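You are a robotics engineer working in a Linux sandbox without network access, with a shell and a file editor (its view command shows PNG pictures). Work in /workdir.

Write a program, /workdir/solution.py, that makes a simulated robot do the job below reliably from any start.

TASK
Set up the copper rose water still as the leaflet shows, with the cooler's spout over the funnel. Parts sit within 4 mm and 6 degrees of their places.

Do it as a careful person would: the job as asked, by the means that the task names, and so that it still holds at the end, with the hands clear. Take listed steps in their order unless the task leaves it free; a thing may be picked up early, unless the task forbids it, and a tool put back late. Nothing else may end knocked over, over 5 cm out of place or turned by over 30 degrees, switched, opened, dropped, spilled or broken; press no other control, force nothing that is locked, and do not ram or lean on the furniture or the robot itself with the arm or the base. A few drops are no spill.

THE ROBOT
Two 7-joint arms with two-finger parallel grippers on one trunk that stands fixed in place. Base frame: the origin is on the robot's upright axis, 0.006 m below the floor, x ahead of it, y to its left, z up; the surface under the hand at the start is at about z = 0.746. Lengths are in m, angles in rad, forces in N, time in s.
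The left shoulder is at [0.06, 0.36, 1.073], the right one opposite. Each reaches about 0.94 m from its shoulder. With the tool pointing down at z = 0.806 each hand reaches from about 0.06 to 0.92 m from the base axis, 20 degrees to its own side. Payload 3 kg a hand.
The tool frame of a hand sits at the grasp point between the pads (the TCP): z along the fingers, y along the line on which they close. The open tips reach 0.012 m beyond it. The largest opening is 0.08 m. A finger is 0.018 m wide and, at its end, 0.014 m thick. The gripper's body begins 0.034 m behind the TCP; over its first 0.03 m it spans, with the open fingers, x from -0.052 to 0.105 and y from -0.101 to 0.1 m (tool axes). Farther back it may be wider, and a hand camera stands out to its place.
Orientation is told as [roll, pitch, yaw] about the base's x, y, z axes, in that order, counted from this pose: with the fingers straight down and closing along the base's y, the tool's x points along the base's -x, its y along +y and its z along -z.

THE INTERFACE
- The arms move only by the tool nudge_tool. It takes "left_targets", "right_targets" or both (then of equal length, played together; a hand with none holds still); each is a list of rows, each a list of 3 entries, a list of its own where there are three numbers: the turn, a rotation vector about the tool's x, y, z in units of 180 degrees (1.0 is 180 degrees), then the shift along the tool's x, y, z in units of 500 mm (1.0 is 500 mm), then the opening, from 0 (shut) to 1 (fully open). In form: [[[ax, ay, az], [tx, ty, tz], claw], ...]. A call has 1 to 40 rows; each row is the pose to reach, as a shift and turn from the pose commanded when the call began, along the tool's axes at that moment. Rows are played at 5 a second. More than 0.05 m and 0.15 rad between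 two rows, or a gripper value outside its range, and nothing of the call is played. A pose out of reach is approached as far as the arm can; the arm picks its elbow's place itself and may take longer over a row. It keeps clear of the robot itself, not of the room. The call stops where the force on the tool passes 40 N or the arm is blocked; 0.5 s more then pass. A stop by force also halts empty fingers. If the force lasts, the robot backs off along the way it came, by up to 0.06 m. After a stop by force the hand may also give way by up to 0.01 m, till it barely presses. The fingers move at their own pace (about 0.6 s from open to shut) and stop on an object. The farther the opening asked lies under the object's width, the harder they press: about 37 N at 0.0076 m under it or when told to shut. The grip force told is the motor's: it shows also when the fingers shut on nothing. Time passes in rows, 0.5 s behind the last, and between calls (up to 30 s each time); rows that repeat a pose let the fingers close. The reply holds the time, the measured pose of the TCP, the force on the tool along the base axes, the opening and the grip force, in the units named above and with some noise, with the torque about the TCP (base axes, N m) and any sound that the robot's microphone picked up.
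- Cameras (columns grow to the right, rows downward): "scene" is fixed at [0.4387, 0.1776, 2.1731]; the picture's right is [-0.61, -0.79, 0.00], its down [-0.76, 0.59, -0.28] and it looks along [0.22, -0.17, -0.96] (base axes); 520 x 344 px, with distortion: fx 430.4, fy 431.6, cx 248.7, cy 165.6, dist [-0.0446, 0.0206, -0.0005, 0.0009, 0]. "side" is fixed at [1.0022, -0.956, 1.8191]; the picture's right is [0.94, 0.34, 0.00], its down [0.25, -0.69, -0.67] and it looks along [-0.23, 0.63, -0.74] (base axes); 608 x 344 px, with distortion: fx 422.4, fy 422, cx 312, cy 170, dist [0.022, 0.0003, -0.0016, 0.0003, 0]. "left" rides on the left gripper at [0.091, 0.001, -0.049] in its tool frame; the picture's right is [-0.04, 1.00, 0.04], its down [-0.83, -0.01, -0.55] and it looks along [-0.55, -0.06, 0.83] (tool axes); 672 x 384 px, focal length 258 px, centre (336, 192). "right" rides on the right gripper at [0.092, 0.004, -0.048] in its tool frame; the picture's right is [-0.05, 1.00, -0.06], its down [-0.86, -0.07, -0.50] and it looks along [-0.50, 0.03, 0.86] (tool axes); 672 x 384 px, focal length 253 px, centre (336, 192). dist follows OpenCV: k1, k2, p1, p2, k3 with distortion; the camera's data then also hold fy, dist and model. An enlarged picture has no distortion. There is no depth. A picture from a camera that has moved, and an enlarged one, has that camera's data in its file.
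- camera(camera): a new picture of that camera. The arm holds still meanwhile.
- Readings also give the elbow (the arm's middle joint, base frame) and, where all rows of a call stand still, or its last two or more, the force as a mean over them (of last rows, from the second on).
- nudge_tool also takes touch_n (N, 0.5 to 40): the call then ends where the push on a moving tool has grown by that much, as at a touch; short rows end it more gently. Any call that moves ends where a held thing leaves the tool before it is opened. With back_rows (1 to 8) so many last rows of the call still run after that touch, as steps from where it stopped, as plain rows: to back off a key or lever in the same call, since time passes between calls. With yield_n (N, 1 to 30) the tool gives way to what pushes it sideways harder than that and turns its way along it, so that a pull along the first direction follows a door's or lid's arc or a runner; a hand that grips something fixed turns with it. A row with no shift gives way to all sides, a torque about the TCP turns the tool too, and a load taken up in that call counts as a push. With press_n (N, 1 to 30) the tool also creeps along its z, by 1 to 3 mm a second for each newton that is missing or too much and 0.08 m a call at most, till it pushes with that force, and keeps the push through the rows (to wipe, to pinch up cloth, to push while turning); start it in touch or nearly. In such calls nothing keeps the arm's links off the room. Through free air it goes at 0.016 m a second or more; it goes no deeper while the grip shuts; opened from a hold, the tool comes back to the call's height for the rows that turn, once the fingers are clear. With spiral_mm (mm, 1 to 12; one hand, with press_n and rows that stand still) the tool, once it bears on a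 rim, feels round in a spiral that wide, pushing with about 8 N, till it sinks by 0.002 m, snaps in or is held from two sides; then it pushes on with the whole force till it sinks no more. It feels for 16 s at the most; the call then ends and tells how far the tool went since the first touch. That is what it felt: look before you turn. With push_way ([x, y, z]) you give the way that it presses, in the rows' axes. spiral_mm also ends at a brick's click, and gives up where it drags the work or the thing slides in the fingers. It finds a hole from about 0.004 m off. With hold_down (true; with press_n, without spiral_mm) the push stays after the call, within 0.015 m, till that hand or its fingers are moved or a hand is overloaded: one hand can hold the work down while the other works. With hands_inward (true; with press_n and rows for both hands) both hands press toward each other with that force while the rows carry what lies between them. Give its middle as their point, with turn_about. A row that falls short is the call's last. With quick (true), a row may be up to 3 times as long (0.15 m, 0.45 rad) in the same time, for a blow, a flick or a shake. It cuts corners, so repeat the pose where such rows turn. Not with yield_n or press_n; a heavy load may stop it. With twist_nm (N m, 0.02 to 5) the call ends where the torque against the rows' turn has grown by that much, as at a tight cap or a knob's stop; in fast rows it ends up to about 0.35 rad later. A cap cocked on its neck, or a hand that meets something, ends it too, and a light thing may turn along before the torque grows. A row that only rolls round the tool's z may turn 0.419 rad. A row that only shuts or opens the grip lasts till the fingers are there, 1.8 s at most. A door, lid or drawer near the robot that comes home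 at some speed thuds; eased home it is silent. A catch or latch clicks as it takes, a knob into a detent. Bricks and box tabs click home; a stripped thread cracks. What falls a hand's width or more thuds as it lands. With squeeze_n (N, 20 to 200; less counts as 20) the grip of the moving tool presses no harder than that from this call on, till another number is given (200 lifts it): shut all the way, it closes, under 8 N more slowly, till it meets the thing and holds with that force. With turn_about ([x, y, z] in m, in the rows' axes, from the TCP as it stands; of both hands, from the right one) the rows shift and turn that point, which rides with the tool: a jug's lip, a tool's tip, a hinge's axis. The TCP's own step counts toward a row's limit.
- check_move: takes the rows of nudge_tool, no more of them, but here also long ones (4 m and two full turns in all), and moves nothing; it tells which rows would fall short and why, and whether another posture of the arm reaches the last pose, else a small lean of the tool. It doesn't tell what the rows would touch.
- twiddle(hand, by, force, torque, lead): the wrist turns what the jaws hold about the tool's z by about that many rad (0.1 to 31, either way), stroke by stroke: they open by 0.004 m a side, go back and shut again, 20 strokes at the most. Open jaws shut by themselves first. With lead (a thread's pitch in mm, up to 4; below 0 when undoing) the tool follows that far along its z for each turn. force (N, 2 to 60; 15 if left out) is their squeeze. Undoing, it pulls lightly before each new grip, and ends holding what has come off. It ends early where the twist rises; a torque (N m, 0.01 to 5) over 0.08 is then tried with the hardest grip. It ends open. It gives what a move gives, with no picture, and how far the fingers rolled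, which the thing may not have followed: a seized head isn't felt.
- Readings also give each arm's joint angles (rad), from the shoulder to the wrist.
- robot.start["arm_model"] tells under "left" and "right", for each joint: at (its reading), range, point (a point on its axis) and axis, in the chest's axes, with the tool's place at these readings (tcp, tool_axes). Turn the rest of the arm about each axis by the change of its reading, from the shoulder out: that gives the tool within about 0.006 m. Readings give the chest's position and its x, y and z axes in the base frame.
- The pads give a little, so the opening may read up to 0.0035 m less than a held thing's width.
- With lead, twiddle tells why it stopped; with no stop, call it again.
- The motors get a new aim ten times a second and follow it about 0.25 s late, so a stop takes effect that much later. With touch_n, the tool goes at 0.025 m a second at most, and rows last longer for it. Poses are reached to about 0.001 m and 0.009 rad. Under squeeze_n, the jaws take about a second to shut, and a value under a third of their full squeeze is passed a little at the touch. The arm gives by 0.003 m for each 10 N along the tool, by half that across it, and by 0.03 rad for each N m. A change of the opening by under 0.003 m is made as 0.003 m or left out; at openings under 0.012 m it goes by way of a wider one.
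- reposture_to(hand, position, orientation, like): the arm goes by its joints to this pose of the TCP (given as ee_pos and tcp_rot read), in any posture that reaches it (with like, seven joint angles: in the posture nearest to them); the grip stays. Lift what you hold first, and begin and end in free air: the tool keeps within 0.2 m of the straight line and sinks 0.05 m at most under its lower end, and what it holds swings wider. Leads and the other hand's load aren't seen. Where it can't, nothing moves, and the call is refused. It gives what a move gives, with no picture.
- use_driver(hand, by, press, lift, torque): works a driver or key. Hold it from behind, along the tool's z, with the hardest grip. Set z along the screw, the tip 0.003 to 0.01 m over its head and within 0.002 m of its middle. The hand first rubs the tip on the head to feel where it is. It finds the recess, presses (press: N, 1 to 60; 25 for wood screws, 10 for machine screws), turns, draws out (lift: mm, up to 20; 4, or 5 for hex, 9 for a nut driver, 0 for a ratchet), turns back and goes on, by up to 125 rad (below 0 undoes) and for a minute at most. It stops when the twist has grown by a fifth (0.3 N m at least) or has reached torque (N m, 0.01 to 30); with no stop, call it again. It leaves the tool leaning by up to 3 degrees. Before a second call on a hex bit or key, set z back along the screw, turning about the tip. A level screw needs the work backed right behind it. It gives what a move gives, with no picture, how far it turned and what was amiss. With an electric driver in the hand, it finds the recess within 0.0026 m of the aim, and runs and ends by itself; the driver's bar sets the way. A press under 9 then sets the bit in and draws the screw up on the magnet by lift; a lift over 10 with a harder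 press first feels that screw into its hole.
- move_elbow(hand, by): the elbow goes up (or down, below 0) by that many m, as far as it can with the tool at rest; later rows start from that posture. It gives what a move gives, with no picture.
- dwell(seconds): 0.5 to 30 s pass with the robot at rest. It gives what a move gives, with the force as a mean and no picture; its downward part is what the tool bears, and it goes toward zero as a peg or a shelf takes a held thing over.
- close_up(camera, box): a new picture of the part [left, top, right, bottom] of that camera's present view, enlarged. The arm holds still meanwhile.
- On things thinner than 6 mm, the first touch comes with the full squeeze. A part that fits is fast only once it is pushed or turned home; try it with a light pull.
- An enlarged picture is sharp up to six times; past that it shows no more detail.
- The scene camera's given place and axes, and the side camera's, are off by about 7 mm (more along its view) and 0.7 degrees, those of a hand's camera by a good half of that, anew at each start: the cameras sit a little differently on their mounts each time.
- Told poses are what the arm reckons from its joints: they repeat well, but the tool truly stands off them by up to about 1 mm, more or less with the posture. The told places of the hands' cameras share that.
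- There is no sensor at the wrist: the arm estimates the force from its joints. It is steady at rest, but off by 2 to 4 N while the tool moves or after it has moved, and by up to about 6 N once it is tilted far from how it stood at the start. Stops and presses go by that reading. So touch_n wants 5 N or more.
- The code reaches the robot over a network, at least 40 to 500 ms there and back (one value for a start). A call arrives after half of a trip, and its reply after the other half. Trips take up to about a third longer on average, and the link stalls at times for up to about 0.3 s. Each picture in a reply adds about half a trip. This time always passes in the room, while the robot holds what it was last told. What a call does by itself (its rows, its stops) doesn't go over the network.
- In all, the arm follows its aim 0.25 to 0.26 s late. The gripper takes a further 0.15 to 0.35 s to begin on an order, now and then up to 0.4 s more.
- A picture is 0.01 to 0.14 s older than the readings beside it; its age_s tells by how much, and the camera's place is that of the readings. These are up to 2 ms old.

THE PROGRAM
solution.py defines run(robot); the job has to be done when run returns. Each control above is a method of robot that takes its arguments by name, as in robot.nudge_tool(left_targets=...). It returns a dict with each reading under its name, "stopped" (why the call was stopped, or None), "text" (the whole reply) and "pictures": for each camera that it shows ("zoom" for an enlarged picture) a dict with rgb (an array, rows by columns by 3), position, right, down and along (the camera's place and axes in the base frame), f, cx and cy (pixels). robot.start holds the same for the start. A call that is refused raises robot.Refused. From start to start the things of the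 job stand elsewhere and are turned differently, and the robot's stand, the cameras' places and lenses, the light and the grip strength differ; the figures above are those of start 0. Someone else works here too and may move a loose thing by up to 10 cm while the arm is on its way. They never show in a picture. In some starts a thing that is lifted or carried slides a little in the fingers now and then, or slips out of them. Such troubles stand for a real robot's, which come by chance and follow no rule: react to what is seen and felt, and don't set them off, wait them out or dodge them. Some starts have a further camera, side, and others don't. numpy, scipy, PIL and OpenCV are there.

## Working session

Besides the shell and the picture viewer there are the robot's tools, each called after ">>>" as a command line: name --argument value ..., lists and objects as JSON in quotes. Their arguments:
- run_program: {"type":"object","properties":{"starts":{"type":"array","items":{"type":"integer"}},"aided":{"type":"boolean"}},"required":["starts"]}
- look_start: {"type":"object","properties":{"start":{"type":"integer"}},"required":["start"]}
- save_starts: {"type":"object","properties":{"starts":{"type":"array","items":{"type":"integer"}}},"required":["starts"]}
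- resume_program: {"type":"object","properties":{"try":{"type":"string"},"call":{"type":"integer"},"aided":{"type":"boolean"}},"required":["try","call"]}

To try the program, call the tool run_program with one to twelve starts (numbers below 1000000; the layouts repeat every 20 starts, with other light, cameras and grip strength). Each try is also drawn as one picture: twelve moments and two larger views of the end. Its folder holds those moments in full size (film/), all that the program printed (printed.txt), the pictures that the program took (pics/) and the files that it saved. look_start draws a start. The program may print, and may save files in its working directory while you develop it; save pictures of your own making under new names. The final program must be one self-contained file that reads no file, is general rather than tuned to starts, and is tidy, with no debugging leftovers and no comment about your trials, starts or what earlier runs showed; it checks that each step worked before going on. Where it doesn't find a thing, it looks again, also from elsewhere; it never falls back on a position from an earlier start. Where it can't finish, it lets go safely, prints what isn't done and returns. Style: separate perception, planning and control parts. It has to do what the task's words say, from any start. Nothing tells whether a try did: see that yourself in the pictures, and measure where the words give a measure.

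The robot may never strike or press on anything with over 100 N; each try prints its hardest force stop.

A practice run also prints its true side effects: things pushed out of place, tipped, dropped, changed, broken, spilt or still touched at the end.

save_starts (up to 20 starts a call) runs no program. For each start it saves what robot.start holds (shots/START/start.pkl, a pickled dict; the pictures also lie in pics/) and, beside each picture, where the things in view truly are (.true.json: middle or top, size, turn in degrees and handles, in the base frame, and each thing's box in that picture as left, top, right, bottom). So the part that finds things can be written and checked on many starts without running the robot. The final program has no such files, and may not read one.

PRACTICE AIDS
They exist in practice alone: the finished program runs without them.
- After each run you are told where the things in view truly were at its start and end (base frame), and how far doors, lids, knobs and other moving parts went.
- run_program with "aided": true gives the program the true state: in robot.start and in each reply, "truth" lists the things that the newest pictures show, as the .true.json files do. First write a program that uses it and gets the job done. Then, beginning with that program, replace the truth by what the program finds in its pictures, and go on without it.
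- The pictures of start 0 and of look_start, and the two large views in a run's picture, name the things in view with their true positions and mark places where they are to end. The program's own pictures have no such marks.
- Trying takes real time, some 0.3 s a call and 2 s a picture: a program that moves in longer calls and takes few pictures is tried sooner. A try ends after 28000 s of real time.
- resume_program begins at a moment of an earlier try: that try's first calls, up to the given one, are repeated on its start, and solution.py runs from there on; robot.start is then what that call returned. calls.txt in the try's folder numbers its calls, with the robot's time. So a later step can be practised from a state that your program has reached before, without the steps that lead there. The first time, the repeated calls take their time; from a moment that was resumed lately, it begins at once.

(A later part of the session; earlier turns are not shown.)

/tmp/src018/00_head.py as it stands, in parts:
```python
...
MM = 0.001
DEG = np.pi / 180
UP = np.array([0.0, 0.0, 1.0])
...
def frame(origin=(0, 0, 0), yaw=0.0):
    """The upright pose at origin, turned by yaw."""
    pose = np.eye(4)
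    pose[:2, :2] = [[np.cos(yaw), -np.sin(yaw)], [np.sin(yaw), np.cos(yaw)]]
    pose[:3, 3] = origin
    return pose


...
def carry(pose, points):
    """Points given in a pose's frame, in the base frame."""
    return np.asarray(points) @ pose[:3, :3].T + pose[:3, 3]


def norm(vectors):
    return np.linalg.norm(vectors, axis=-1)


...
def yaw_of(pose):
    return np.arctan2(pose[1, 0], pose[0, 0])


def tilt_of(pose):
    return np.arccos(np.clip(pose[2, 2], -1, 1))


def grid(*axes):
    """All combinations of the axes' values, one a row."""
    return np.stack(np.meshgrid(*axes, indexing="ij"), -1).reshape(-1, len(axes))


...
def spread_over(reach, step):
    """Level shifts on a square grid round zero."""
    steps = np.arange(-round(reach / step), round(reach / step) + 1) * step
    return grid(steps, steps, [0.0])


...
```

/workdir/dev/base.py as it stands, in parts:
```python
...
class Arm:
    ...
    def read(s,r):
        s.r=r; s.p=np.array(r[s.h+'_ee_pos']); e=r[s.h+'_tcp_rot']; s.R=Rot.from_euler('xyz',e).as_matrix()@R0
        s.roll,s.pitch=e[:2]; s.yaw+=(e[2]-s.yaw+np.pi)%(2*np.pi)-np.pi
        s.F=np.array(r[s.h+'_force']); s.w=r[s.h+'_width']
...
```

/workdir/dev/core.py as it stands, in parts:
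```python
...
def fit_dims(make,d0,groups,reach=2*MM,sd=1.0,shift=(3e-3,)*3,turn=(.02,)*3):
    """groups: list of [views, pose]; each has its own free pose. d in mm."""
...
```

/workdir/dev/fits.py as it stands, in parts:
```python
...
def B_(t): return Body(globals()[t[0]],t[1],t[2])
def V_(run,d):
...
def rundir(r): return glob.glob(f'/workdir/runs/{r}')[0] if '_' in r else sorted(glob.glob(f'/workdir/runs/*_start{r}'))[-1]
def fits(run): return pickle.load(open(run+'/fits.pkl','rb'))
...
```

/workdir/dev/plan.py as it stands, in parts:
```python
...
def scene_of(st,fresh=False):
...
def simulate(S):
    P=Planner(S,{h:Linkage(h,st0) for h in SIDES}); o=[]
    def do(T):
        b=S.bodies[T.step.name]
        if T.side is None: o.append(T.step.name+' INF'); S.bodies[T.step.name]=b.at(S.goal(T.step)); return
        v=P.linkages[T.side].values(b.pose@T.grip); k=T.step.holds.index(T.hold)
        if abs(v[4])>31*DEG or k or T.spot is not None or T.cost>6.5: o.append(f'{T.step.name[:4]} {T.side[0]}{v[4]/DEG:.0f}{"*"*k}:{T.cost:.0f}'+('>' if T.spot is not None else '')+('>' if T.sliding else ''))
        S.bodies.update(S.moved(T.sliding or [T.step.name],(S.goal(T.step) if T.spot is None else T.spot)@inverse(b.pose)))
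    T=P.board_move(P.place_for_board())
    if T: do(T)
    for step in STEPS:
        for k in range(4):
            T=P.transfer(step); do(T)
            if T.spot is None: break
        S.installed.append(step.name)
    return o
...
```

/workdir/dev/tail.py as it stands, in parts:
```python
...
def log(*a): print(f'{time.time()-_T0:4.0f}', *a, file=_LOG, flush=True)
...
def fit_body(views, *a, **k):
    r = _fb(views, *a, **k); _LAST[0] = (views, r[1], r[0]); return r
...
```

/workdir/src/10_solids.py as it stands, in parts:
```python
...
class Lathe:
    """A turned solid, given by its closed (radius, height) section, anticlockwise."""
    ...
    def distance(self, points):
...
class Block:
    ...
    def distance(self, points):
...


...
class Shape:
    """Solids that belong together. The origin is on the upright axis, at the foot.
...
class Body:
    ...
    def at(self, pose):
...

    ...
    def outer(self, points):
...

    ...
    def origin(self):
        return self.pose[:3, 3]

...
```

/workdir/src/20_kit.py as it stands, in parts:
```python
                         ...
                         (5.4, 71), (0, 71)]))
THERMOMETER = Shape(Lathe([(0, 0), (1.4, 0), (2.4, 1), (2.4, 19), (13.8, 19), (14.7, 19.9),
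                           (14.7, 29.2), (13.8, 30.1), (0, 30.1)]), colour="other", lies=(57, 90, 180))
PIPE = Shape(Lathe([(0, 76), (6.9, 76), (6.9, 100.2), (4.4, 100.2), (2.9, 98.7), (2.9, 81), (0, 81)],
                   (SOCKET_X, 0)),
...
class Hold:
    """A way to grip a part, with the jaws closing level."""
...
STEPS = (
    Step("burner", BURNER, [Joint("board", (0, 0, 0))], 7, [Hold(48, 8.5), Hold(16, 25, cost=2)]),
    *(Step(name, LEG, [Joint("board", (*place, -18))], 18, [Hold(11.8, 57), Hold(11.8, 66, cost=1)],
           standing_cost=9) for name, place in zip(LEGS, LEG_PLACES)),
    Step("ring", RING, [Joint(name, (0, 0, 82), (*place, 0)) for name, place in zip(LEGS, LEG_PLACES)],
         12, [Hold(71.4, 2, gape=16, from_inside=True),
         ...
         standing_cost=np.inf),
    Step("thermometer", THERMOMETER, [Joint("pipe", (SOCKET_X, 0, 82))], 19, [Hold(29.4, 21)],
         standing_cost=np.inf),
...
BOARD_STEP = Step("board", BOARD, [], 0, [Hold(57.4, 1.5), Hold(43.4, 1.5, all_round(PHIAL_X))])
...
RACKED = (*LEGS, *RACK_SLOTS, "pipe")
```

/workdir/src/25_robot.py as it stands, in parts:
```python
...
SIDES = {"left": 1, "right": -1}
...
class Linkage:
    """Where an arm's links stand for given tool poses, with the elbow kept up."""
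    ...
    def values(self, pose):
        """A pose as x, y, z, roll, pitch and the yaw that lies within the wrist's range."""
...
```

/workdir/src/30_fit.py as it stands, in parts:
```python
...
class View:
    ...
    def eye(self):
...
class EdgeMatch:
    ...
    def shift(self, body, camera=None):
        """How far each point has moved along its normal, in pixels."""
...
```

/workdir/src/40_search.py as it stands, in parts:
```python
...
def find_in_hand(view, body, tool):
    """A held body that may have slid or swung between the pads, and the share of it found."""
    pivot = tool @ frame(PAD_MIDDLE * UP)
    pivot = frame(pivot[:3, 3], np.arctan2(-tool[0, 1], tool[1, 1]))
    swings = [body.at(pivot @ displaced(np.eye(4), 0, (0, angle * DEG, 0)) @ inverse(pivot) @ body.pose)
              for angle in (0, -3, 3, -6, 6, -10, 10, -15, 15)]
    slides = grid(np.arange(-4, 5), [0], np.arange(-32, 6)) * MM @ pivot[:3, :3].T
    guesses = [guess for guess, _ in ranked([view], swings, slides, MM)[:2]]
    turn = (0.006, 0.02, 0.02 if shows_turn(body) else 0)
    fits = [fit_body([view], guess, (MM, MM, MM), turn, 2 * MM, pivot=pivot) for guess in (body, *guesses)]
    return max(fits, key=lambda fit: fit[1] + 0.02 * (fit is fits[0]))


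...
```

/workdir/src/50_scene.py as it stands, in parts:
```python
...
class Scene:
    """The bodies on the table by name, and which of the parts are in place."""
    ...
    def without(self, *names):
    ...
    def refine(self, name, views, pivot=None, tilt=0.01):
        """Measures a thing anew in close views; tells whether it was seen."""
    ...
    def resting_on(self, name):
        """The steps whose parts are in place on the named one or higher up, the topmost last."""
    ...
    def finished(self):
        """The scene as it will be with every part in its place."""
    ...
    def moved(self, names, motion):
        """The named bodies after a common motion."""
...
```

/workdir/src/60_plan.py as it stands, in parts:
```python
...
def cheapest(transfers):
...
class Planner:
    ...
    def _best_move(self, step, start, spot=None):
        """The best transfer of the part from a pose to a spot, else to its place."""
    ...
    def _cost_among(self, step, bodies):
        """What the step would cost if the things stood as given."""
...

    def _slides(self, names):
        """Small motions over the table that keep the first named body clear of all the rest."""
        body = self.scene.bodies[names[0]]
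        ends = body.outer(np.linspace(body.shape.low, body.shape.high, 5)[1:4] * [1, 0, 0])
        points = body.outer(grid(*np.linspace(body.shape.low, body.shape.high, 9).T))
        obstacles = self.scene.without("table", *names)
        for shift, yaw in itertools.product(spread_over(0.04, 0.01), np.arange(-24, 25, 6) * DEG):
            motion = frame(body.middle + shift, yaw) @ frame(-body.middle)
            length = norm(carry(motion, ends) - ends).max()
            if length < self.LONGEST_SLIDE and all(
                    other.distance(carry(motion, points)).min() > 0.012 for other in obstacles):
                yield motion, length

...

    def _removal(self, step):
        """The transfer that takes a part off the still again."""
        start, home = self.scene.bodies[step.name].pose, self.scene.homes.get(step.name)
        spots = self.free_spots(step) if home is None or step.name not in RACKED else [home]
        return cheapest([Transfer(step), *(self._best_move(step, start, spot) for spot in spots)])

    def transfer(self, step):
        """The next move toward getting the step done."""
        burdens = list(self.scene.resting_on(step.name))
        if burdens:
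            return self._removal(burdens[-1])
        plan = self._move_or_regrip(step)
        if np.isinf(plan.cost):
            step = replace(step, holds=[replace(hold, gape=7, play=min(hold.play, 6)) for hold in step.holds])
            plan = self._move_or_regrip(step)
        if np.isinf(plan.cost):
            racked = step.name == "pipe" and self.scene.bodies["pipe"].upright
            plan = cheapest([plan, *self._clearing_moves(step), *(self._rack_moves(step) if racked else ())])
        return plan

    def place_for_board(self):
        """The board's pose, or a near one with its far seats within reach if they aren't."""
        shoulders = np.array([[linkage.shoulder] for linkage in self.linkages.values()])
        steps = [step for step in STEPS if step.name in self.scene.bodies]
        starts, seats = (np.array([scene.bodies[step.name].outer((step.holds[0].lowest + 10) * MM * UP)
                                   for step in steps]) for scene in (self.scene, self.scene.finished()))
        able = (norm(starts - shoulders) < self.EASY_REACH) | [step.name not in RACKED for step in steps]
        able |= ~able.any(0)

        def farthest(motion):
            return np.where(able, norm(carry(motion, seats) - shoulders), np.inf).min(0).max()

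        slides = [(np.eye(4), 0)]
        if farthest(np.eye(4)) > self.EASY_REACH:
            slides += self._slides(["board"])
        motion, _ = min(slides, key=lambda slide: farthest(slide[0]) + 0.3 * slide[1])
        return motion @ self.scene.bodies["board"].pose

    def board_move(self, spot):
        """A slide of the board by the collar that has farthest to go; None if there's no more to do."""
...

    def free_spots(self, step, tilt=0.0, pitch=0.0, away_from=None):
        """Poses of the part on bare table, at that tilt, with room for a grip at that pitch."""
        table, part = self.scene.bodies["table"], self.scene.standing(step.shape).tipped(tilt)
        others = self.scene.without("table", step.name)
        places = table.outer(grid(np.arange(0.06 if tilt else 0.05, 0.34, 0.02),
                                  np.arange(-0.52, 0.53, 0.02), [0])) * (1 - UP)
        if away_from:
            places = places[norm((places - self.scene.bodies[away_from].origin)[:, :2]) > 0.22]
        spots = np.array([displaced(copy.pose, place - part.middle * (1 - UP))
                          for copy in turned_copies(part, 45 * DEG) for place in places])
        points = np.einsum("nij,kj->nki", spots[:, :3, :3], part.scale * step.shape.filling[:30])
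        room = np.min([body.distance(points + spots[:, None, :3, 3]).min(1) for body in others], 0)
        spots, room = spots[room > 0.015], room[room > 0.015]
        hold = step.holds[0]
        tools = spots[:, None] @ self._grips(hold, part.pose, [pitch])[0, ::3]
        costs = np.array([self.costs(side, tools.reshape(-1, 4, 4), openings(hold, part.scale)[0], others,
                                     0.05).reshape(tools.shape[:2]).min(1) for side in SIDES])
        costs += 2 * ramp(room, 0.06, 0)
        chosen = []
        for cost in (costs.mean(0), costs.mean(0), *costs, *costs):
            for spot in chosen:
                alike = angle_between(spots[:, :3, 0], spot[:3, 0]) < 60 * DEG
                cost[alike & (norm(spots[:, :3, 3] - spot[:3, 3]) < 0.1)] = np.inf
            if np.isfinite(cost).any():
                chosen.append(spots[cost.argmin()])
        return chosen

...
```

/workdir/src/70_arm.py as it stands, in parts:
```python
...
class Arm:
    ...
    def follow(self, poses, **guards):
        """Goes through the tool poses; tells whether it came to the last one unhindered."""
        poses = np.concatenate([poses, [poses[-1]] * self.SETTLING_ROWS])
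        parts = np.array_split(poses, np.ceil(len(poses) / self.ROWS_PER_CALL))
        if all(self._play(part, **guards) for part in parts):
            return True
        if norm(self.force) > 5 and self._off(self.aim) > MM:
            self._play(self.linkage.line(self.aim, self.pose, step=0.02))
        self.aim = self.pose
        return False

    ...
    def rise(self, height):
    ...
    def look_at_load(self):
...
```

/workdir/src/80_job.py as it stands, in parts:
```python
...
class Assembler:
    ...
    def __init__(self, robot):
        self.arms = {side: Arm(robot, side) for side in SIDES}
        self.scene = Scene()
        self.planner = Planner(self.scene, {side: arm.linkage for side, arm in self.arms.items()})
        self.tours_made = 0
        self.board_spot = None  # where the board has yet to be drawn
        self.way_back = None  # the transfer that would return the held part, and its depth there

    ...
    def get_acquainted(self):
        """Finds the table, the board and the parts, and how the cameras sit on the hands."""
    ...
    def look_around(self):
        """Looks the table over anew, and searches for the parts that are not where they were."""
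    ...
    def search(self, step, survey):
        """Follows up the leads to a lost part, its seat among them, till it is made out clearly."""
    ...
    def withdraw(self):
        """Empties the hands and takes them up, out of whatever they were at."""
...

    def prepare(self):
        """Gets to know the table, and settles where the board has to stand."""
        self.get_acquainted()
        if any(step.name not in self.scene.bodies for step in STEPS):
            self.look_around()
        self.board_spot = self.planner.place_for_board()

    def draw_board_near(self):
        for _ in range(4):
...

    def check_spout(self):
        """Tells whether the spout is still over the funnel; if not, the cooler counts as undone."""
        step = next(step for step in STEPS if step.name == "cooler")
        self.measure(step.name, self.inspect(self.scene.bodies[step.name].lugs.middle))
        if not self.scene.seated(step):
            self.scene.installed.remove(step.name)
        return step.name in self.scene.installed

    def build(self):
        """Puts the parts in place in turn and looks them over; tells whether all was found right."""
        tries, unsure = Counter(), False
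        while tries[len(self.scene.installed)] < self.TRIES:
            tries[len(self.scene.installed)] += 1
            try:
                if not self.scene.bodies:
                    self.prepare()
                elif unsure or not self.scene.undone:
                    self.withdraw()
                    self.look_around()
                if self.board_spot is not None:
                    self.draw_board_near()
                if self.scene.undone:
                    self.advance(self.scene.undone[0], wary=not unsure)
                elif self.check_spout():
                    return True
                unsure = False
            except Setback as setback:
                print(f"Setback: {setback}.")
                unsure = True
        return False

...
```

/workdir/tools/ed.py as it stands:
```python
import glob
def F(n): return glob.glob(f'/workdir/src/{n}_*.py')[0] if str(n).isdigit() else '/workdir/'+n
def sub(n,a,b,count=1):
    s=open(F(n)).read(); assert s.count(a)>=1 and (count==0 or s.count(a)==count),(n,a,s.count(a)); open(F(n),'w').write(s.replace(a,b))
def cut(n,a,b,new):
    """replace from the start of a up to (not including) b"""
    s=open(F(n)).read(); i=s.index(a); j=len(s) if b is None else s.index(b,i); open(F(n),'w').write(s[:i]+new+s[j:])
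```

View /workdir/pics/m.png

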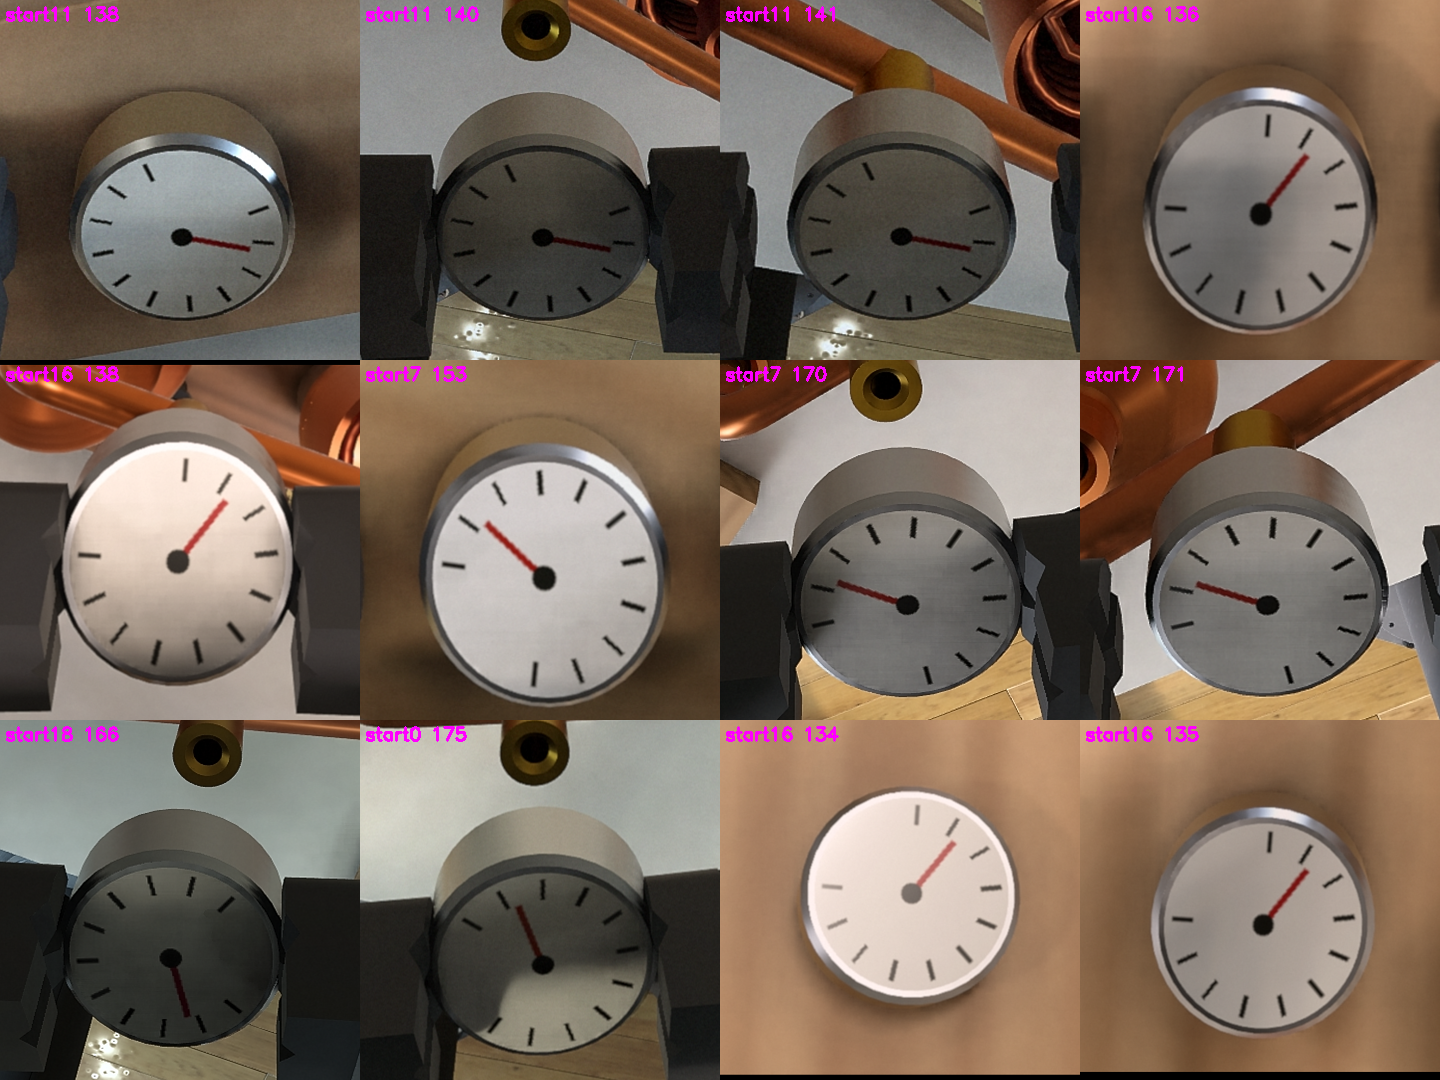

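```bash
cd /workdir && sed -n '/^class Lathe/,/^class Block/p' src/10_solids.py | head -70; cd dev; cat > th3.py <<'E'
from fits import *
G=[]
for r,ids in [('017_start0',(173,175,176)),('017_start2',(119,121,122)),('017_start5',(130,132,133)),('018_start1',(146,147,148)),('018_start3',(137,138,139)),('018_start6',(142,143,146)),('018_start7',(170,171)),('021_start11',(140,141)),('021_start14',(184,185)),('021_start18',(166,167))]:
    run=rundir(r); F,_=fits(run)
    for i in ids:
        f=F[i]; G.append([[V_(run,d) for d in f['views']],f['b'][1],f['b'][2],(2e-3,)*3+(.02,.02,1e-6)])
def make(d):
    R,zb,zc,rt,rd,rh=d
    return Shape(Lathe([(0, 0), (1.4, 0), (2.4, 1), (2.4, zb), (R, zb),(R,zc),(rt,30),(rd,30),(rd,30.3),(rh,30.3),(rh,30.35),(0,30.35)]))
for d0 in [(14.7,19.5,29,13.7,13.1,1.4),(15,19,28.5,13.5,13,1.4)]:
    d,e,B,Q=fit_dims(make,d0,G,reach=1*MM,sd=1.0)
    print(d,e,Q.mean(),np.array([tilt_of(b.pose)/DEG for b in B]))
E
python th3.py
```

```text
class Lathe:
    """A turned solid, given by its closed (radius, height) section, anticlockwise."""

    def __init__(self, section, at=(0, 0)):
        self.section = np.array(section, float) * MM
        self.at = np.array([*at, 0.0]) * MM
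        radius = self.section[:, 0].max()
        self.low = self.at + [-radius, -radius, self.section[:, 1].min()]
        self.high = self.at + [radius, radius, self.section[:, 1].max()]

    def edges(self, eye, step):
        sides = unit(np.roll(self.section, -1, 0) - self.section)
        toward = eye - self.at
        bearing, away = np.arctan2(toward[1], toward[0]), norm(toward[:2]) + 1e-9
        found = []
        for i, (radius, height) in enumerate(self.section):
            if radius == 0:
                continue
            points, along, outward = circle_edge(self.at + height * UP, radius, step)
            front = [np.sum((eye - points) * (dz * outward - dr * UP), 1) > 0
                     for dr, dz in (sides[i - 1], sides[i])]
            outline = front[0] != front[1]
            keep = outline | (front[0] & (sides[i - 1] @ sides[i] < 0.74))
            found.append((points[keep], along[keep], outline[keep]))
            dr, dz = sides[i]
            graze = (radius + dr / dz * (toward[2] - height)) / away if abs(dz) > 0.05 else 1
            if abs(graze) < 1:
                ends = self.section[[i, (i + 1) % len(sides)]]
                for angle in bearing + np.arccos(graze) * np.array([-1, 1]):
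                    line = self.at + ends @ [[np.cos(angle), np.sin(angle), 0], UP]
                    found.append(line_edge(*line, step, True))
        return joined(found)

    @cached_property
    def _distance_table(self):
        cell, rim = 0.2 * MM, 15
        corners = (self.section - [0, self.low[2]]) / cell + [0, rim]
        solid = np.zeros(corners.max(0).astype(int)[::-1] + rim, np.uint8)
        cv2.fillPoly(solid, [np.round(corners).astype(np.int32)], 1)
        table = ndimage.distance_transform_edt(1 - solid) - ndimage.distance_transform_edt(solid)
        return (table + solid) * cell, cell, rim

    def distance(self, points):
        table, cell, rim = self._distance_table
        column = np.hypot(points[..., 0] - self.at[0], points[..., 1] - self.at[1]) / cell
        row = (points[..., 2] - self.low[2]) / cell + rim
        i, j = np.clip(row, 0, table.shape[0] - 1), np.minimum(column, table.shape[1] - 1)
        near = table[(i + 0.5).astype(int), (j + 0.5).astype(int)]
        return np.copysign(np.hypot(near, np.hypot(row - i, column - j) * cell), near)


class Block:
[15.01 18.87 28.88 14.02 13.24  1.37] [0.01 0.04 0.03 0.01 0.01 0.02] 0.9051241940864243 [0.14 2.7  0.04 0.32 1.46 0.28 0.05 1.08 0.18 0.71 2.42 0.1  0.19 0.83 0.18 0.21 1.14 1.16 1.16 0.46 0.73 0.5  0.51 0.12 0.17 1.04]
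[15.01 18.87 28.88 14.02 13.24  1.37] [0.01 0.04 0.03 0.01 0.01 0.02] 0.9051496124917568 [0.14 2.7  0.04 0.33 1.46 0.28 0.05 1.09 0.18 0.68 2.42 0.1  0.19 0.83 0.18 0.21 1.13 1.16 1.16 0.46 0.73 0.5  0.51 0.13 0.17 1.04]
```

```bash
cd /workdir && PYTHONPATH=tools python - <<'E'
from ed import *
cut('20','THERMOMETER = Shape','PIPE = Shape','''THERMOMETER = Shape(Lathe([(0, 0), (1.4, 0), (2.4, 1), (2.4, 19), (15, 19), (15, 29), (14, 30), (13.2, 30),
                           (13.2, 30.4), (1.4, 30.4), (1.4, 30.5), (0, 30.5)]),
                    colour="other", lies=(57, 90, 180))
''')
sub('20','Hold(29.4, 21)','Hold(30, 21)')
E
grep -h 'NOTE .* slid' runs/01[6-9]*/log.txt runs/02*/log.txt | sed -E 's/ +/ /g' | cut -c1-130 | head -50
cd dev; cat > th4.py <<'E'
from fits import *
for r,ids in [('021_start16',range(134,139)),('018_start7',[151,152,153,154,155,156,157,166,167,168,169,170]),('018_start4',range(141,145)),('017_start0',range(170,174)),('021_start11',range(136,141))]:
    run=rundir(r); F,_=fits(run); prev=None
    for i in ids:
        f=F[i]; V=[V_(run,d) for d in f['views']]; a=B_(f['a'])
        if f['kind']=='fit':
            S=Scene({'t':a,**{str(k):B_(o) for k,o in enumerate(f['others'])}}); 
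            S.refine('t',V,tilt=0); b=S.bodies['t']; q=fit_body(V,b,[1e-5]*3,[0]*3,MM,[B_(o) for o in f['others']])[1]
        else: b,q=find_in_hand(V[0],a,f['tool'])
        print(r,i,f['kind'],f'{f["q"]:.2f}',B_(f['b']).origin*1e3,B_(f['b']).pose[:2,2]/DEG,f'-> {q:.2f}',b.origin*1e3,b.pose[:2,2]/DEG)
E
python th4.py
```

```text
 756 load #111 q 0.77 rot [-0.3 -0.4 0.4] foot [2.7 0.1 0.3] tilt [-0.4 0.3] NOTE pipe slid
1160 load #147 q 0.86 rot [ 0.5 -1.1 1.1] foot [1.8 2.1 0.7] tilt [-1.2 -0.5] NOTE pipe slid
 190 load #6 q 0.92 rot [ 0.1 -0.4 0. ] foot [ 0.3 0.3 -4.6] tilt [-0.4 -0.1] NOTE burner slid
 755 load #111 q 0.80 rot [-0.5 -0.5 -1. ] foot [ 3. 0.2 -1.8] tilt [-0.5 0.5] NOTE pipe slid
 757 load #111 q 0.66 rot [-4.2 3.3 -0.6] foot [ -7.8 -10.5 -3.3] tilt [3.3 4. ] NOTE pipe slid
 773 load #114 q 0.84 rot [0. 0. 0.1] foot [-2.6 -3.2 2.3] tilt [ 0.2 -0.3] NOTE pipe slid
 901 load #122 q 0.87 rot [ 3.5 -3.6 2.2] foot [ 6.4 7.9 -0.3] tilt [-3.9 -4.9] NOTE pipe slid
 560 load #67 q 0.88 rot [ 0.1 0.1 -0. ] foot [ 0.9 0.1 -3.1] tilt [ 0.2 -0. ] NOTE column slid
1024 load #146 q 0.94 rot [-0.1 -3.1 0. ] foot [ 3.2 -0.7 -1.2] tilt [-3.1 0.1] NOTE thermometer slid
 345 load #30 q 0.95 rot [-0.5 -0.4 -0. ] foot [ 0.7 -1.3 -24.5] tilt [-0.4 0.5] NOTE third leg slid
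 741 load #89 q 0.90 rot [-0.2 -0.1 0. ] foot [ 0.1 0.2 -2.8] tilt [-0. 0.2] NOTE phial slid
1086 load #154 q 0.82 rot [ 0.3 -9.6 -0. ] foot [ 7.4 1.1 -6.3] tilt [-9.6 -0.3] NOTE thermometer slid
1116 load #156 q 0.77 rot [ 6.5 -12.7 -0. ] foot [8.5 4.7 8.5] tilt [-12.9 -6.7] NOTE thermometer slid
 844 load #110 q 0.15 rot [ -0. -15.7 -0. ] foot [15.5 -0.4 5.1] tilt [-15.7 -0.3] NOTE column slid
 820 load #105 q 0.87 rot [ 0. -0.5 -0. ] foot [ 0.7 0.4 -4.4] tilt [-0.8 0. ] NOTE dome slid
1249 load #147 q 0.45 rot [ 1. -1.3 0.6] foot [ -2.6 -1.3 -31.8] tilt [-1.3 -1. ] NOTE cooler slid
1529 load #176 q 0.80 rot [ 2.7 -0.9 0.9] foot [1. 5.8 3.1] tilt [-0.9 -2.6] NOTE pipe slid
1100 load #137 q 0.85 rot [-4.8 -4.4 -0. ] foot [ 3.3 -3.8 -6.5] tilt [-4.4 4.8] NOTE thermometer slid
1113 load #138 q 0.82 rot [-2.5 5. 0. ] foot [-1.8 -1.2 2.1] tilt [4.6 2.4] NOTE thermometer slid
021_start16 134 fit 0.90 [ 736.9  -244.41  748.84] [0. 0.] -> 0.73 [ 736.83 -243.97  749.39] [0. 0.]
021_start16 135 fit 0.72 [ 737.62 -246.08  748.75] [0. 0.] -> 0.86 [ 737.45 -245.14  750.87] [0. 0.]
021_start16 136 fit 0.68 [ 738.5  -246.64  748.26] [0. 0.] -> 0.91 [ 737.42 -245.16  751.02] [0. 0.]
021_start16 137 load 0.85 [ 741.65 -250.01  791.6 ] [-4.37  4.8 ] -> 0.91 [ 737.19 -244.37  800.41] [-0.07  0.07]
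021_start16 138 load 0.82 [ 840.36   59.55 1058.89] [4.58 2.37] -> 0.67 [ 842.07   60.54 1058.39] [-0.14  0.02]
018_start7 151 fit 0.86 [ 658.22 -343.52  745.71] [0. 0.] -> 0.66 [ 657.87 -343.59  746.73] [0. 0.]
018_start7 152 fit 0.75 [ 658.58 -343.95  744.16] [0. 0.] -> 0.88 [ 657.49 -343.49  746.46] [0. 0.]
018_start7 153 fit 0.86 [ 659.56 -343.8   743.37] [0. 0.] -> 0.92 [ 657.55 -343.68  746.22] [0. 0.]
018_start7 154 load 0.82 [ 667.08 -343.23  786.44] [-9.6  -0.27] -> 0.91 [ 657.71 -343.38  795.82] [-0.08 -0.02]
018_start7 155 load 0.80 [ 824.18  101.29 1066.75] [ 0.03 -0.27] -> 0.65 [ 823.8   101.73 1066.87] [ 0.19 -0.2 ]
018_start7 156 load 0.77 [ 832.84  105.41 1073.39] [-12.93  -6.69] -> 0.93 [ 832.71  105.81 1075.16] [-12.99  -6.77]
018_start7 157 load 0.88 [ 658.56 -343.56  794.72] [ 1.03 -0.11] -> 0.90 [ 659.58 -343.53  794.82] [-0.08 -0.15]
018_start7 166 fit 0.84 [599.83  -7.35 740.7 ] [0.79 1.02] -> 0.74 [600.17  -7.66 742.27] [0.79 1.02]
018_start7 167 fit 0.64 [603.17  -8.68 737.19] [0.79 1.02] -> 0.81 [600.34  -7.71 742.26] [0.79 1.02]
018_start7 168 fit 0.69 [599.8   -7.55 742.43] [0.79 1.02] -> 0.82 [600.51  -7.65 742.13] [0.79 1.02]
018_start7 169 load 0.86 [599.04  -6.77 772.79] [1.51 0.74] -> 0.89 [600.66  -7.22 771.91] [0.49 0.85]
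018_start7 170 load 0.92 [ 823.05   99.3  1066.57] [-0.23  0.02] -> 0.93 [ 821.27   99.62 1065.74] [ 0.98 -0.09]
018_start4 141 fit 0.90 [ 829.48 -517.61  743.36] [0. 0.] -> 0.66 [ 829.26 -517.25  744.51] [0. 0.]
018_start4 142 fit 0.65 [ 828.44 -516.24  743.05] [0. 0.] -> 0.86 [ 829.14 -517.13  744.54] [0. 0.]
018_start4 143 fit 0.80 [ 829.22 -518.    744.76] [0. 0.] -> 0.86 [ 828.98 -517.12  744.41] [0. 0.]
018_start4 144 load 0.86 [ 829.67 -518.13  795.64] [-0.09  0.33] -> 0.87 [ 829.29 -516.7   794.29] [-0.04  0.14]
017_start0 170 fit 0.74 [ 877.48 -490.01  749.53] [0. 0.] -> 0.88 [ 878.64 -489.75  751.84] [0. 0.]
017_start0 171 fit 0.93 [ 876.9  -490.04  749.79] [0. 0.] -> 0.87 [ 878.38 -489.95  751.9 ] [0. 0.]
017_start0 172 fit 0.69 [ 876.94 -490.27  750.59] [0. 0.] -> 0.90 [ 878.11 -490.07  751.76] [0. 0.]
017_start0 173 load 0.92 [ 878.09 -490.45  801.88] [ 3.05 -0.62] -> 0.92 [ 878.27 -490.52  801.21] [-0.05 -0.04]
021_start11 136 fit 0.89 [ 575.94 -369.57  734.86] [0. 0.] -> 0.75 [ 576.32 -369.8   736.31] [0. 0.]
021_start11 137 fit 0.84 [ 575.57 -369.55  736.92] [0. 0.] -> 0.92 [ 576.36 -369.58  736.26] [0. 0.]
021_start11 138 fit 0.94 [ 574.47 -369.86  737.94] [0. 0.] -> 0.95 [ 575.96 -369.87  736.42] [0. 0.]
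021_start11 139 load 0.84 [ 573.8  -368.7   783.55] [ 0.58 -0.  ] -> 0.87 [ 575.48 -368.68  781.99] [ 0.22 -0.01]
021_start11 140 load 0.93 [ 828.8   -89.08 1044.29] [-0.02 -0.31] -> 0.90 [ 827.02  -89.38 1042.64] [ 0.41 -0.28]
```

```bash
cd /workdir && python - <<'E'
import glob,re
for p in sorted(glob.glob('runs/01[7-9]*/log.txt')+glob.glob('runs/02*/log.txt')):
    L=open(p).read().split('\n'); cur=''
    for i,l in enumerate(L):
        if ' == ' in l: cur=l.split('== ')[1][:14]
        if "'touch_n': 14" in l and "'touch_n': 7" in L[i-1]:
            z=lambda s:re.search(r"\} \[([^\]]*)\]",s).group(1).split()[-1]
            print(p[5:-8],cur,z(L[i-1]),z(l),re.sub(' +',' ',L[i+1])[4:70])
E
```

```text
017_start0 pipe left hold 1040.8 1040.7  mv c460 t1029 l n1 [ 805.7 -42.8 1041. ] [ -1.2 24.5 153.1] F [ 0
017_start0 pipe left hold 1040.7 1040.6  mv c473 t1050 l n1 [ 806.1 -42.7 1040.9] [ -2. 24.3 152.4] F [ 1.
017_start0 pipe left hold 1040.6 1040.6  mv c485 t1070 l n1 [ 804.8 -41.6 1040.6] [ -2.6 24.9 152.2] F [ 2
017_start0 pipe left hold 1043.8 1043.9  mv c548 t1228 l n1 [ 808.2 -43.1 1043.9] [ -1.2 23.4 153.6] F [ 2
017_start0 pipe left hold 1043.9 1043.8  mv c560 t1248 l n1 [ 808.8 -43. 1043.9] [ -1.5 22.7 153.8] F [1.3
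017_start0 pipe left hold 1043.9 1043.9  mv c572 t1268 l n1 [ 810.4 -44.5 1044.2] [ -1.9 21.6 154.4] F [0.
017_start0 pipe left hold 1041.2 1041.1  mv c632 t1420 l n1 [ 807. -42.6 1041.4] [ -1.7 24.4 152.9] F [ 2.
017_start0 pipe left hold 1041.5 1041.3  mv c644 t1442 l n9 [ 807.1 -42.7 1075. ] [ -2.2 24.8 153. ] F [ 2
017_start0 pipe left hold 1041.4 1041.1  mv c655 t1460 l n1 [ 806.8 -42.9 1041.4] [ -2.4 24.9 153.9] F [3.
017_start0 pipe left hold 861.7 861.9  mv c663 t1482 l n9 [676.9 115.6 892.3] [ -2.4 24.1 -39.1] F [ 0. 
017_start2 thermometer ri 1055. 1054.4  mv c477 t1064 r n1 [ 820.2 -85.8 1054.5] [ 0.5 17.1 -166. ] F [ 1
017_start5 pipe right hol 1026.7 1016.2  RELEASE off [-2. -1.1 -3.3] F [ 0.1 -1.3 6.6]
018_start1 third leg righ 832.4 831.8  mv c169 t413 r n8 [788. -97.7 859.9] [-0.2 -0.2 12.3] F [-0.5 -3.
018_start4 second leg rig 828. 812.  mv c138 t329 r n1 [814.2 -2.1 812.1] [ 0. 18.1 -157.3] F [0.8 2.1
018_start6 thermometer ri 1049.7 1049.8  mv c568 t1318 r n10 [ 799.1 -45.3 1089.3] [ -0.1 18.5 -164. ] F [
018_start6 thermometer ri 1049.8 1049.3  RELEASE off [1.5 0.8 2.8] F [-0.4 -2.2 1. ]
018_start7 third leg left 832.4 832.3  mv c195 t454 l n8 [796.7 91.9 857. ] [ 0.2 -5.6 37. ] F [1.5 0.2 
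018_start7 thermometer ri 1072.4 1071.3  mv c610 t1315 r n9 [ 822.1 100.1 1106.7] [ 0.4 45.1 -152.6] F [1.
018_start7 thermometer ri 797.4 797.4  mv c620 t1338 r n8 [ 664.2 -343.5 825.9] [-0.2 30. 1.5] F [ 0.7 -
020_start1008 third leg righ 828.9 813.2  RELEASE off [ 0.4 -0.4 -0.2] F [-0.3 0.1 1.5]
020_start2009 second leg rig 833.2 817.5  mv c197 t535 r n1 [790.6 -9.6 817.6] [ 0.3 -11.6 5.1] F [-1.4 1.5
020_start2009 third leg righ 833.1 833.  mv c224 t590 r n8 [769.5 -93.6 856.8] [ 0.1 0.2 25.5] F [-0.6 -0.
021_start11 phial right ho 794.3 794.2  mv c384 t914 r n8 [ 761.4 -209.1 821.8] [-0.4 0. 10.5] F [ 1.5 -0
021_start15 second leg lef 825.3 824.3  mv c151 t357 l n8 [766.1 59.5 849.7] [-0.1 0.3 -0.9] F [ 0.2 -1. 
021_start16 thermometer ri 1060.6 1050.3  RELEASE off [ 1. -0.3 -2.4] F [-4.2 -2.7 8.4]
021_start18 second leg lef 835.7 834.1  mv c194 t524 l n8 [771. 64.8 861.5] [ 0. 0.9 -20.8] F [-0.8 -1.8 
021_start19 third leg righ 822.1 806.3  RELEASE off [ 0.5 -0.1 0.4] F [ 0.4 -1. -0.2]
```

```bash
cd /workdir && grep -E 'fit #[0-9]+ board|== board|SETBACK' runs/021_start15/log.txt | sed -E 's/ +/ /g' | cut -c1-140 | head -24; sed -n '/^class Linkage/,$p' src/25_robot.py; cd dev; cat > b1.py <<'E'
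from plan import *
E
cd ..; cat > dev/b1.py <<'E'
from plan import *
for st in range(20):
    S=scene_of(st); P=Planner(S,{h:Linkage(h,st0) for h in SIDES}); b=S.bodies['board']; Fin=S.finished()
    sh=np.array([l.shoulder for l in P.linkages.values()])
    o=[]
    for s in STEPS:
        z=(s.holds[0].lowest+10)*MM*UP; a=norm(S.bodies[s.name].outer(z)-sh); e=norm(Fin.bodies[s.name].outer(z)-sh)
        if e.min()>.9 or e[a.argmin()]>.92 and s.name in RACKED: o.append(f'{s.name[:6]} {a[0]:.2f},{a[1]:.2f}>{e[0]:.3f},{e[1]:.3f}')
    print(st,b.origin[:2],round(yaw_of(b.pose)/DEG),*o)
E
python dev/b1.py
```

```text
 200 == board left hold 0 cost 4.0 pitch,yaw [ 24. -134.7] SPOT [812.3 44.6 758.9] board
 216 fit #1 board 1 q 0.95 d [-0.9 0.3 0.6] at [845.8 -17.8 752.5] tilt [0. 0.] yaw -44.7
 218 fit #2 board 1 q 0.89 d [0.4 0.5 0.1] at [846.3 -17.3 752.6] tilt [0. 0.] yaw -44.7
 221 fit #3 board 1 q 0.89 d [ 0.1 -0. -0.2] at [846.3 -17.4 752.4] tilt [0. 0.] yaw -44.7
 232 fit #4 board 2 q 0.89 d [-0.2 -0.1 -0. ] at [851.3 -9.9 752.3] tilt [0.1 0.1] yaw -51.1
 237 fit #6 board 2 q 0.92 d [-0.3 0.2 0.1] at [851. -9.8 752.5] tilt [-0.1 0.2] yaw -51.1
 280 fit #14 board 2 q 0.85 d [ 0.3 0.2 -0.7] at [851.3 -9.6 751.7] tilt [-0.2 -0.2] yaw -51.1
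 329 fit #22 board 2 q 0.87 d [ 0.4 -0.7 0.4] at [851.8 -10.3 752.1] tilt [ 0.2 -0.2] yaw -51.0
 379 fit #32 board 2 q 0.88 d [-0.8 0.7 -0.3] at [851. -9.6 751.8] tilt [ 0.4 -0.4] yaw -51.2
 620 SETBACK the column is not where it was
 874 fit #107 board 2 q 0.95 d [ 1.1 -1.8 0.7] at [852.1 -11.4 752.5] tilt [ 0. -0.1] yaw -51.1
 893 SETBACK the phial can't be placed as it is held
 960 SETBACK no hand can bring the phial to its place
1041 SETBACK no hand can bring the phial to its place
1121 SETBACK no hand can bring the phial to its place
1211 SETBACK no hand can bring the phial to its place
1297 SETBACK no hand can bring the phial to its place
1383 SETBACK no hand can bring the phial to its place
1469 SETBACK no hand can bring the phial to its place
class Linkage:
    """Where an arm's links stand for given tool poses, with the elbow kept up."""
    UPPER_ARM, FOREARM, WRIST_OFFSET, HAND = 0.3266, 0.3928, 0.088, 0.207
    LONGEST = 0.714
    ROLL_MIDDLE, ROLL_RANGE = -0.785, 2.65

    def __init__(self, side, start):
        self.sign = SIDES[side]
        self.shoulder = np.add(start["chest position"], start["arm_model"][side]["point"][0])

    def joints(self, poses):
        """The elbow, the wrist, and the direction from the wrist to the tool's axis."""
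        axis = poses[:, :3, 2]
        flange, elbow = poses[:, :3, 3] - self.HAND * axis, self.shoulder
        for _ in range(3):
            offset = unit(np.cross(np.cross(axis, flange - elbow), axis))
            wrist = flange - self.WRIST_OFFSET * offset
            span, way = norm(wrist - self.shoulder)[:, None], unit(wrist - self.shoulder)
            out = np.minimum((span ** 2 + self.UPPER_ARM ** 2 - self.FOREARM ** 2) / (2 * span),
                             self.UPPER_ARM)
            rise = np.sqrt(self.UPPER_ARM ** 2 - out ** 2)
            elbow = self.shoulder + out * way + rise * unit(UP - way * way[:, 2:])
        return elbow, wrist, offset

    def spare_reach(self, poses):
        return self.LONGEST - norm(self.joints(poses)[1] - self.shoulder)

    def spare_turn(self, poses):
        """How far the wrist's joints are from their stops and from lining up."""
        elbow, wrist, offset = self.joints(poses)
        along_x, along_y, _ = np.einsum("ni,nij->jn", offset, poses[:, :3, :3])
        roll = self.sign * np.arctan2(-along_y, -along_x)
        forearm, axis = wrist - elbow, poses[:, :3, 2]
        twist = angle_between(np.cross(UP, forearm), np.cross(forearm, axis))
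        return np.min([self.ROLL_RANGE - abs(wrap(roll - self.ROLL_MIDDLE)),
                       angle_between(forearm, axis) - 0.5, 2 - twist], 0)

    def within_reach(self, poses):
        """The poses, drawn in toward the shoulder as far as need be."""
        poses = poses.copy()
        for _ in range(4):
            inward = unit((self.shoulder - poses[:, :3, 3]) * (1 - UP))
            poses[:, :3, 3] += inward * np.maximum(-self.spare_reach(poses), 0)[:, None]
        return poses

    def forearm_balls(self, poses):
        elbow, wrist, _ = self.joints(poses)
        shares = np.linspace(0, 0.75, 6)[:, None]
        return wrist[:, None] + shares * (elbow - wrist)[:, None], np.full(6, 0.085)

    def values(self, pose):
        """A pose as x, y, z, roll, pitch and the yaw that lies within the wrist's range."""
        angles = Rotation.from_matrix(pose[:3, :3] @ POINTING_DOWN).as_euler("xyz")
        way = pose[:3, 3] - self.shoulder
        middle = np.arctan2(way[1], way[0]) + self.sign * self.ROLL_MIDDLE
        return np.array([*pose[:3, 3], *angles[:2], middle + wrap(angles[2] - middle)])

    def line(self, *poses, step):
        """Tool poses in short steps from the first pose through the others."""
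        corners = [self.values(pose) for pose in poses]
        values = []
        for start, end in zip(corners, corners[1:]):
            count = int(max(norm((end - start)[:3]) / step, norm((end - start)[3:]) / 0.12)) + 1
            values.extend(np.linspace(start, end, count + 1)[1:])
        return tool_poses(values)
0 [ 0.81 -0.  ] -86 first  0.97,0.63>0.909,0.911
1 [ 0.83 -0.06] -107 first  0.96,0.62>0.961,0.901
2 [ 0.83 -0.05] -97 first  0.63,0.82>0.950,0.910
3 [0.82 0.01] -104 first  0.64,0.82>0.931,0.927
4 [ 0.84 -0.05] -97 first  0.90,0.60>0.962,0.920
5 [ 0.8 -0. ] -91 first  0.65,0.80>0.910,0.908
6 [ 0.8 -0. ] -84 first  0.64,0.79>0.905,0.906
7 [0.82 0.14] -83
8 [ 0.76 -0.05] -76
9 [ 0.8  -0.06] -105 funnel 0.68,0.79>0.943,0.745
10 [0.76 0.03] -81
11 [ 0.85 -0.05] -119 first  0.64,0.83>0.978,0.919 second 0.69,0.79>0.909,0.906
12 [0.81 0.02] -88 first  0.66,0.79>0.905,0.925
13 [ 0.78 -0.01] -108
14 [ 0.84 -0.1 ] -121 first  0.68,0.74>0.990,0.894
15 [0.8  0.03] -45 phial 0.71,0.79>1.012,0.944 pillar 0.85,0.66>0.947,0.907 funnel 0.92,0.68>1.002,0.933
16 [0.84 0.1 ] -83 first  0.63,0.83>0.904,0.984
17 [0.83 0.12] -92
18 [0.85 0.01] -104 burner 0.64,0.98>0.904,0.915 first  0.66,0.85>0.942,0.944
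19 [0.83 0.01] -89 first  0.62,0.83>0.930,0.941
```

```bash
cd /workdir && PYTHONPATH=tools python - <<'E'
from ed import *
cut('60','    def _slides(self, names):','    def _removal(','''    def _may_slide(self, names, motion):
        """Whether the motion keeps the first named body near its home and clear of all the rest."""
        body = self.scene.moved(names, motion)[names[0]]
        ends = np.linspace(body.shape.low, body.shape.high, 5)[1:4] * [1, 0, 0]
        way = norm(body.outer(ends) - body.at(self.scene.homes.get(names[0], body.pose)).outer(ends))
        points = body.outer(grid(*np.linspace(body.shape.low, body.shape.high, 9).T))
        return way.max() < self.LONGEST_SLIDE and all(
            other.distance(points).min() > 0.012 for other in self.scene.without("table", *names))

    def _rack_moves(self, step):
        """Slides of the pipe with its rack, after which the hand can lean the other way."""
        names, pipe = ("pipe rack", "pipe"), self.scene.bodies["pipe"]
        shifts = sorted(spread_over(0.04, 0.01), key=lambda shift: shift[0])
        for yaw in np.arange(-24, 25, 6) * DEG:
            motions = (frame(pipe.middle + shift, yaw) @ frame(-pipe.middle) for shift in shifts)
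            motion = next((motion for motion in motions if self._may_slide(names, motion)), None)
            if motion is not None:
                onward = self._cost_among(step, {**self.scene.bodies, **self.scene.moved(names, motion)})
                move = self._best_move(step, pipe.pose, motion @ pipe.pose)
                yield replace(move, cost=move.cost + onward + self.USUAL_COST, sliding=names)

    def _longest_reaches(self, motions):
        """For each motion of the board, how far a hand would then have to reach at the most."""
        shoulders = np.array([[linkage.shoulder] for linkage in self.linkages.values()])
        steps = [step for step in STEPS if step.name in self.scene.bodies]
        starts, seats = (np.array([scene.bodies[step.name].outer((step.holds[0].lowest + 10) * MM * UP)
                                   for step in steps]) for scene in (self.scene, self.scene.finished()))
        able = (norm(starts - shoulders) < self.EASY_REACH) | [step.name not in RACKED for step in steps]
        able |= ~able.any(0)
        return np.array([np.where(able, norm(carry(motion, seats) - shoulders), np.inf).min(0).max()
                         for motion in motions])

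    def _board_pulls(self):
        """Pulls at a collar that bring far seats nearer. The board's other end trails behind."""
        board, shifts = self.scene.bodies["board"], spread_over(0.04, 4 * MM)
        collars = [board.outer(np.array([hold.places[0][0], 0, 0]) * MM) for hold in BOARD_STEP.holds]
        reach, = self._longest_reaches([np.eye(4)])
        for hold, collar, tail in zip(BOARD_STEP.holds, collars, collars[::-1]):
            step = replace(BOARD_STEP, holds=[hold])
            if reach < self.EASY_REACH or np.isinf(self._best_move(step, board.pose, board.pose).cost):
                continue
            yaws = np.angle((collar + shifts - tail) @ [1, 1j, 0] / ((collar - tail) @ [1, 1j, 0]))
            motions = [frame(collar + shift, yaw) @ frame(-collar) for shift, yaw in zip(shifts, yaws)]
            costs = np.maximum(self._longest_reaches(motions), self.EASY_REACH - 0.02) + 0.2 * norm(shifts)
            for i in np.argsort(costs)[:np.sum(costs < reach - 3 * MM)]:
                if self._may_slide(["board"], motions[i]):
                    move = self._best_move(step, board.pose, motions[i] @ board.pose)
                    if np.isfinite(move.cost):
                        yield replace(move, cost=costs[i], sliding=("board",))
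                        break

''')
cut('60','    def place_for_board(self):','    def free_spots(','')
sub('60','''        burdens = list(self.scene.resting_on(step.name))
''','''        pulls = [] if self.scene.installed else list(self._board_pulls())
        if pulls:
            return cheapest(pulls)
        burdens = list(self.scene.resting_on(step.name))
''')
sub('80','''        self.board_spot = None  # where the board has yet to be drawn
''','')
cut('80','    def prepare(self):','    def check_spout(','')
sub('80','''                    self.prepare()
                elif unsure or not self.scene.undone:
                    self.withdraw()
                    self.look_around()
                if self.board_spot is not None:
                    self.draw_board_near()
''','''                    self.get_acquainted()
                    unsure = any(step.name not in self.scene.bodies for step in STEPS)
                if unsure or not self.scene.undone:
                    self.withdraw()
                    self.look_around()
''')
sub('80','''                    return True
        arm.rise(goal''','''                    return True
                if not find_in_hand(arm.look_at_load(), arm.held, arm.pose)[0].upright:
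                    break
        arm.rise(goal''')
sub('40','np.arange(-32, 6)','np.arange(-40, 6)')
sub('dev/plan.py','''    T=P.board_move(P.place_for_board())
    if T: do(T)
''','''    S.homes={n:b.pose for n,b in S.bodies.items()}
''')
sub('dev/plan.py',"+('>' if T.sliding else ''))","+(f'>{norm(b.at(T.spot).middle-b.middle)*1e3:.0f}mm,{(yaw_of(T.spot)-yaw_of(b.pose))/DEG:.0f}' if T.sliding else ''))")
E
(python dev/plan.py 3 9 15 18 19 > /tmp/a.txt 2>&1 & python dev/plan.py 1 4 11 12 13 17 > /tmp/b.txt 2>&1; wait; cat /tmp/a.txt /tmp/b.txt)
```

```text
3 firs l36:6 colu r24*:4 pipe r36:4 (4s)
9 colu l24*:4 cool r6*:4 (3s)
15 boar l-12:1>>38mm,4 ring l36:8 colu l0*:3 phia r36:6 pill r42:5 cool r24*:6 (7s)
18 boar l24:1>>24mm,11 cool r-6*:4 pipe r-6:12>>36mm,6 pipe r36:4 (8s)
19 boar l24:1>>18mm,6 burn l24*:6 pipe r42:6 (3s)
1 burn r12*:6 ring l24:7 colu l30*:5 phia l0:8> (8s)
4 burn r24*:6 ring l36*:7 colu r18*:4 cool l12:10> (15s)
11 burn l42*:9 ring l36*:9 colu l30*:6 dome l36:3 pipe r36:4 (8s)
12 phia r12*:4 pipe r36:5 (3s)
13 burn l-12*:5 (4s)
17 cool l30*:5 pipe r36:5 ther r36:5 (3s)
```

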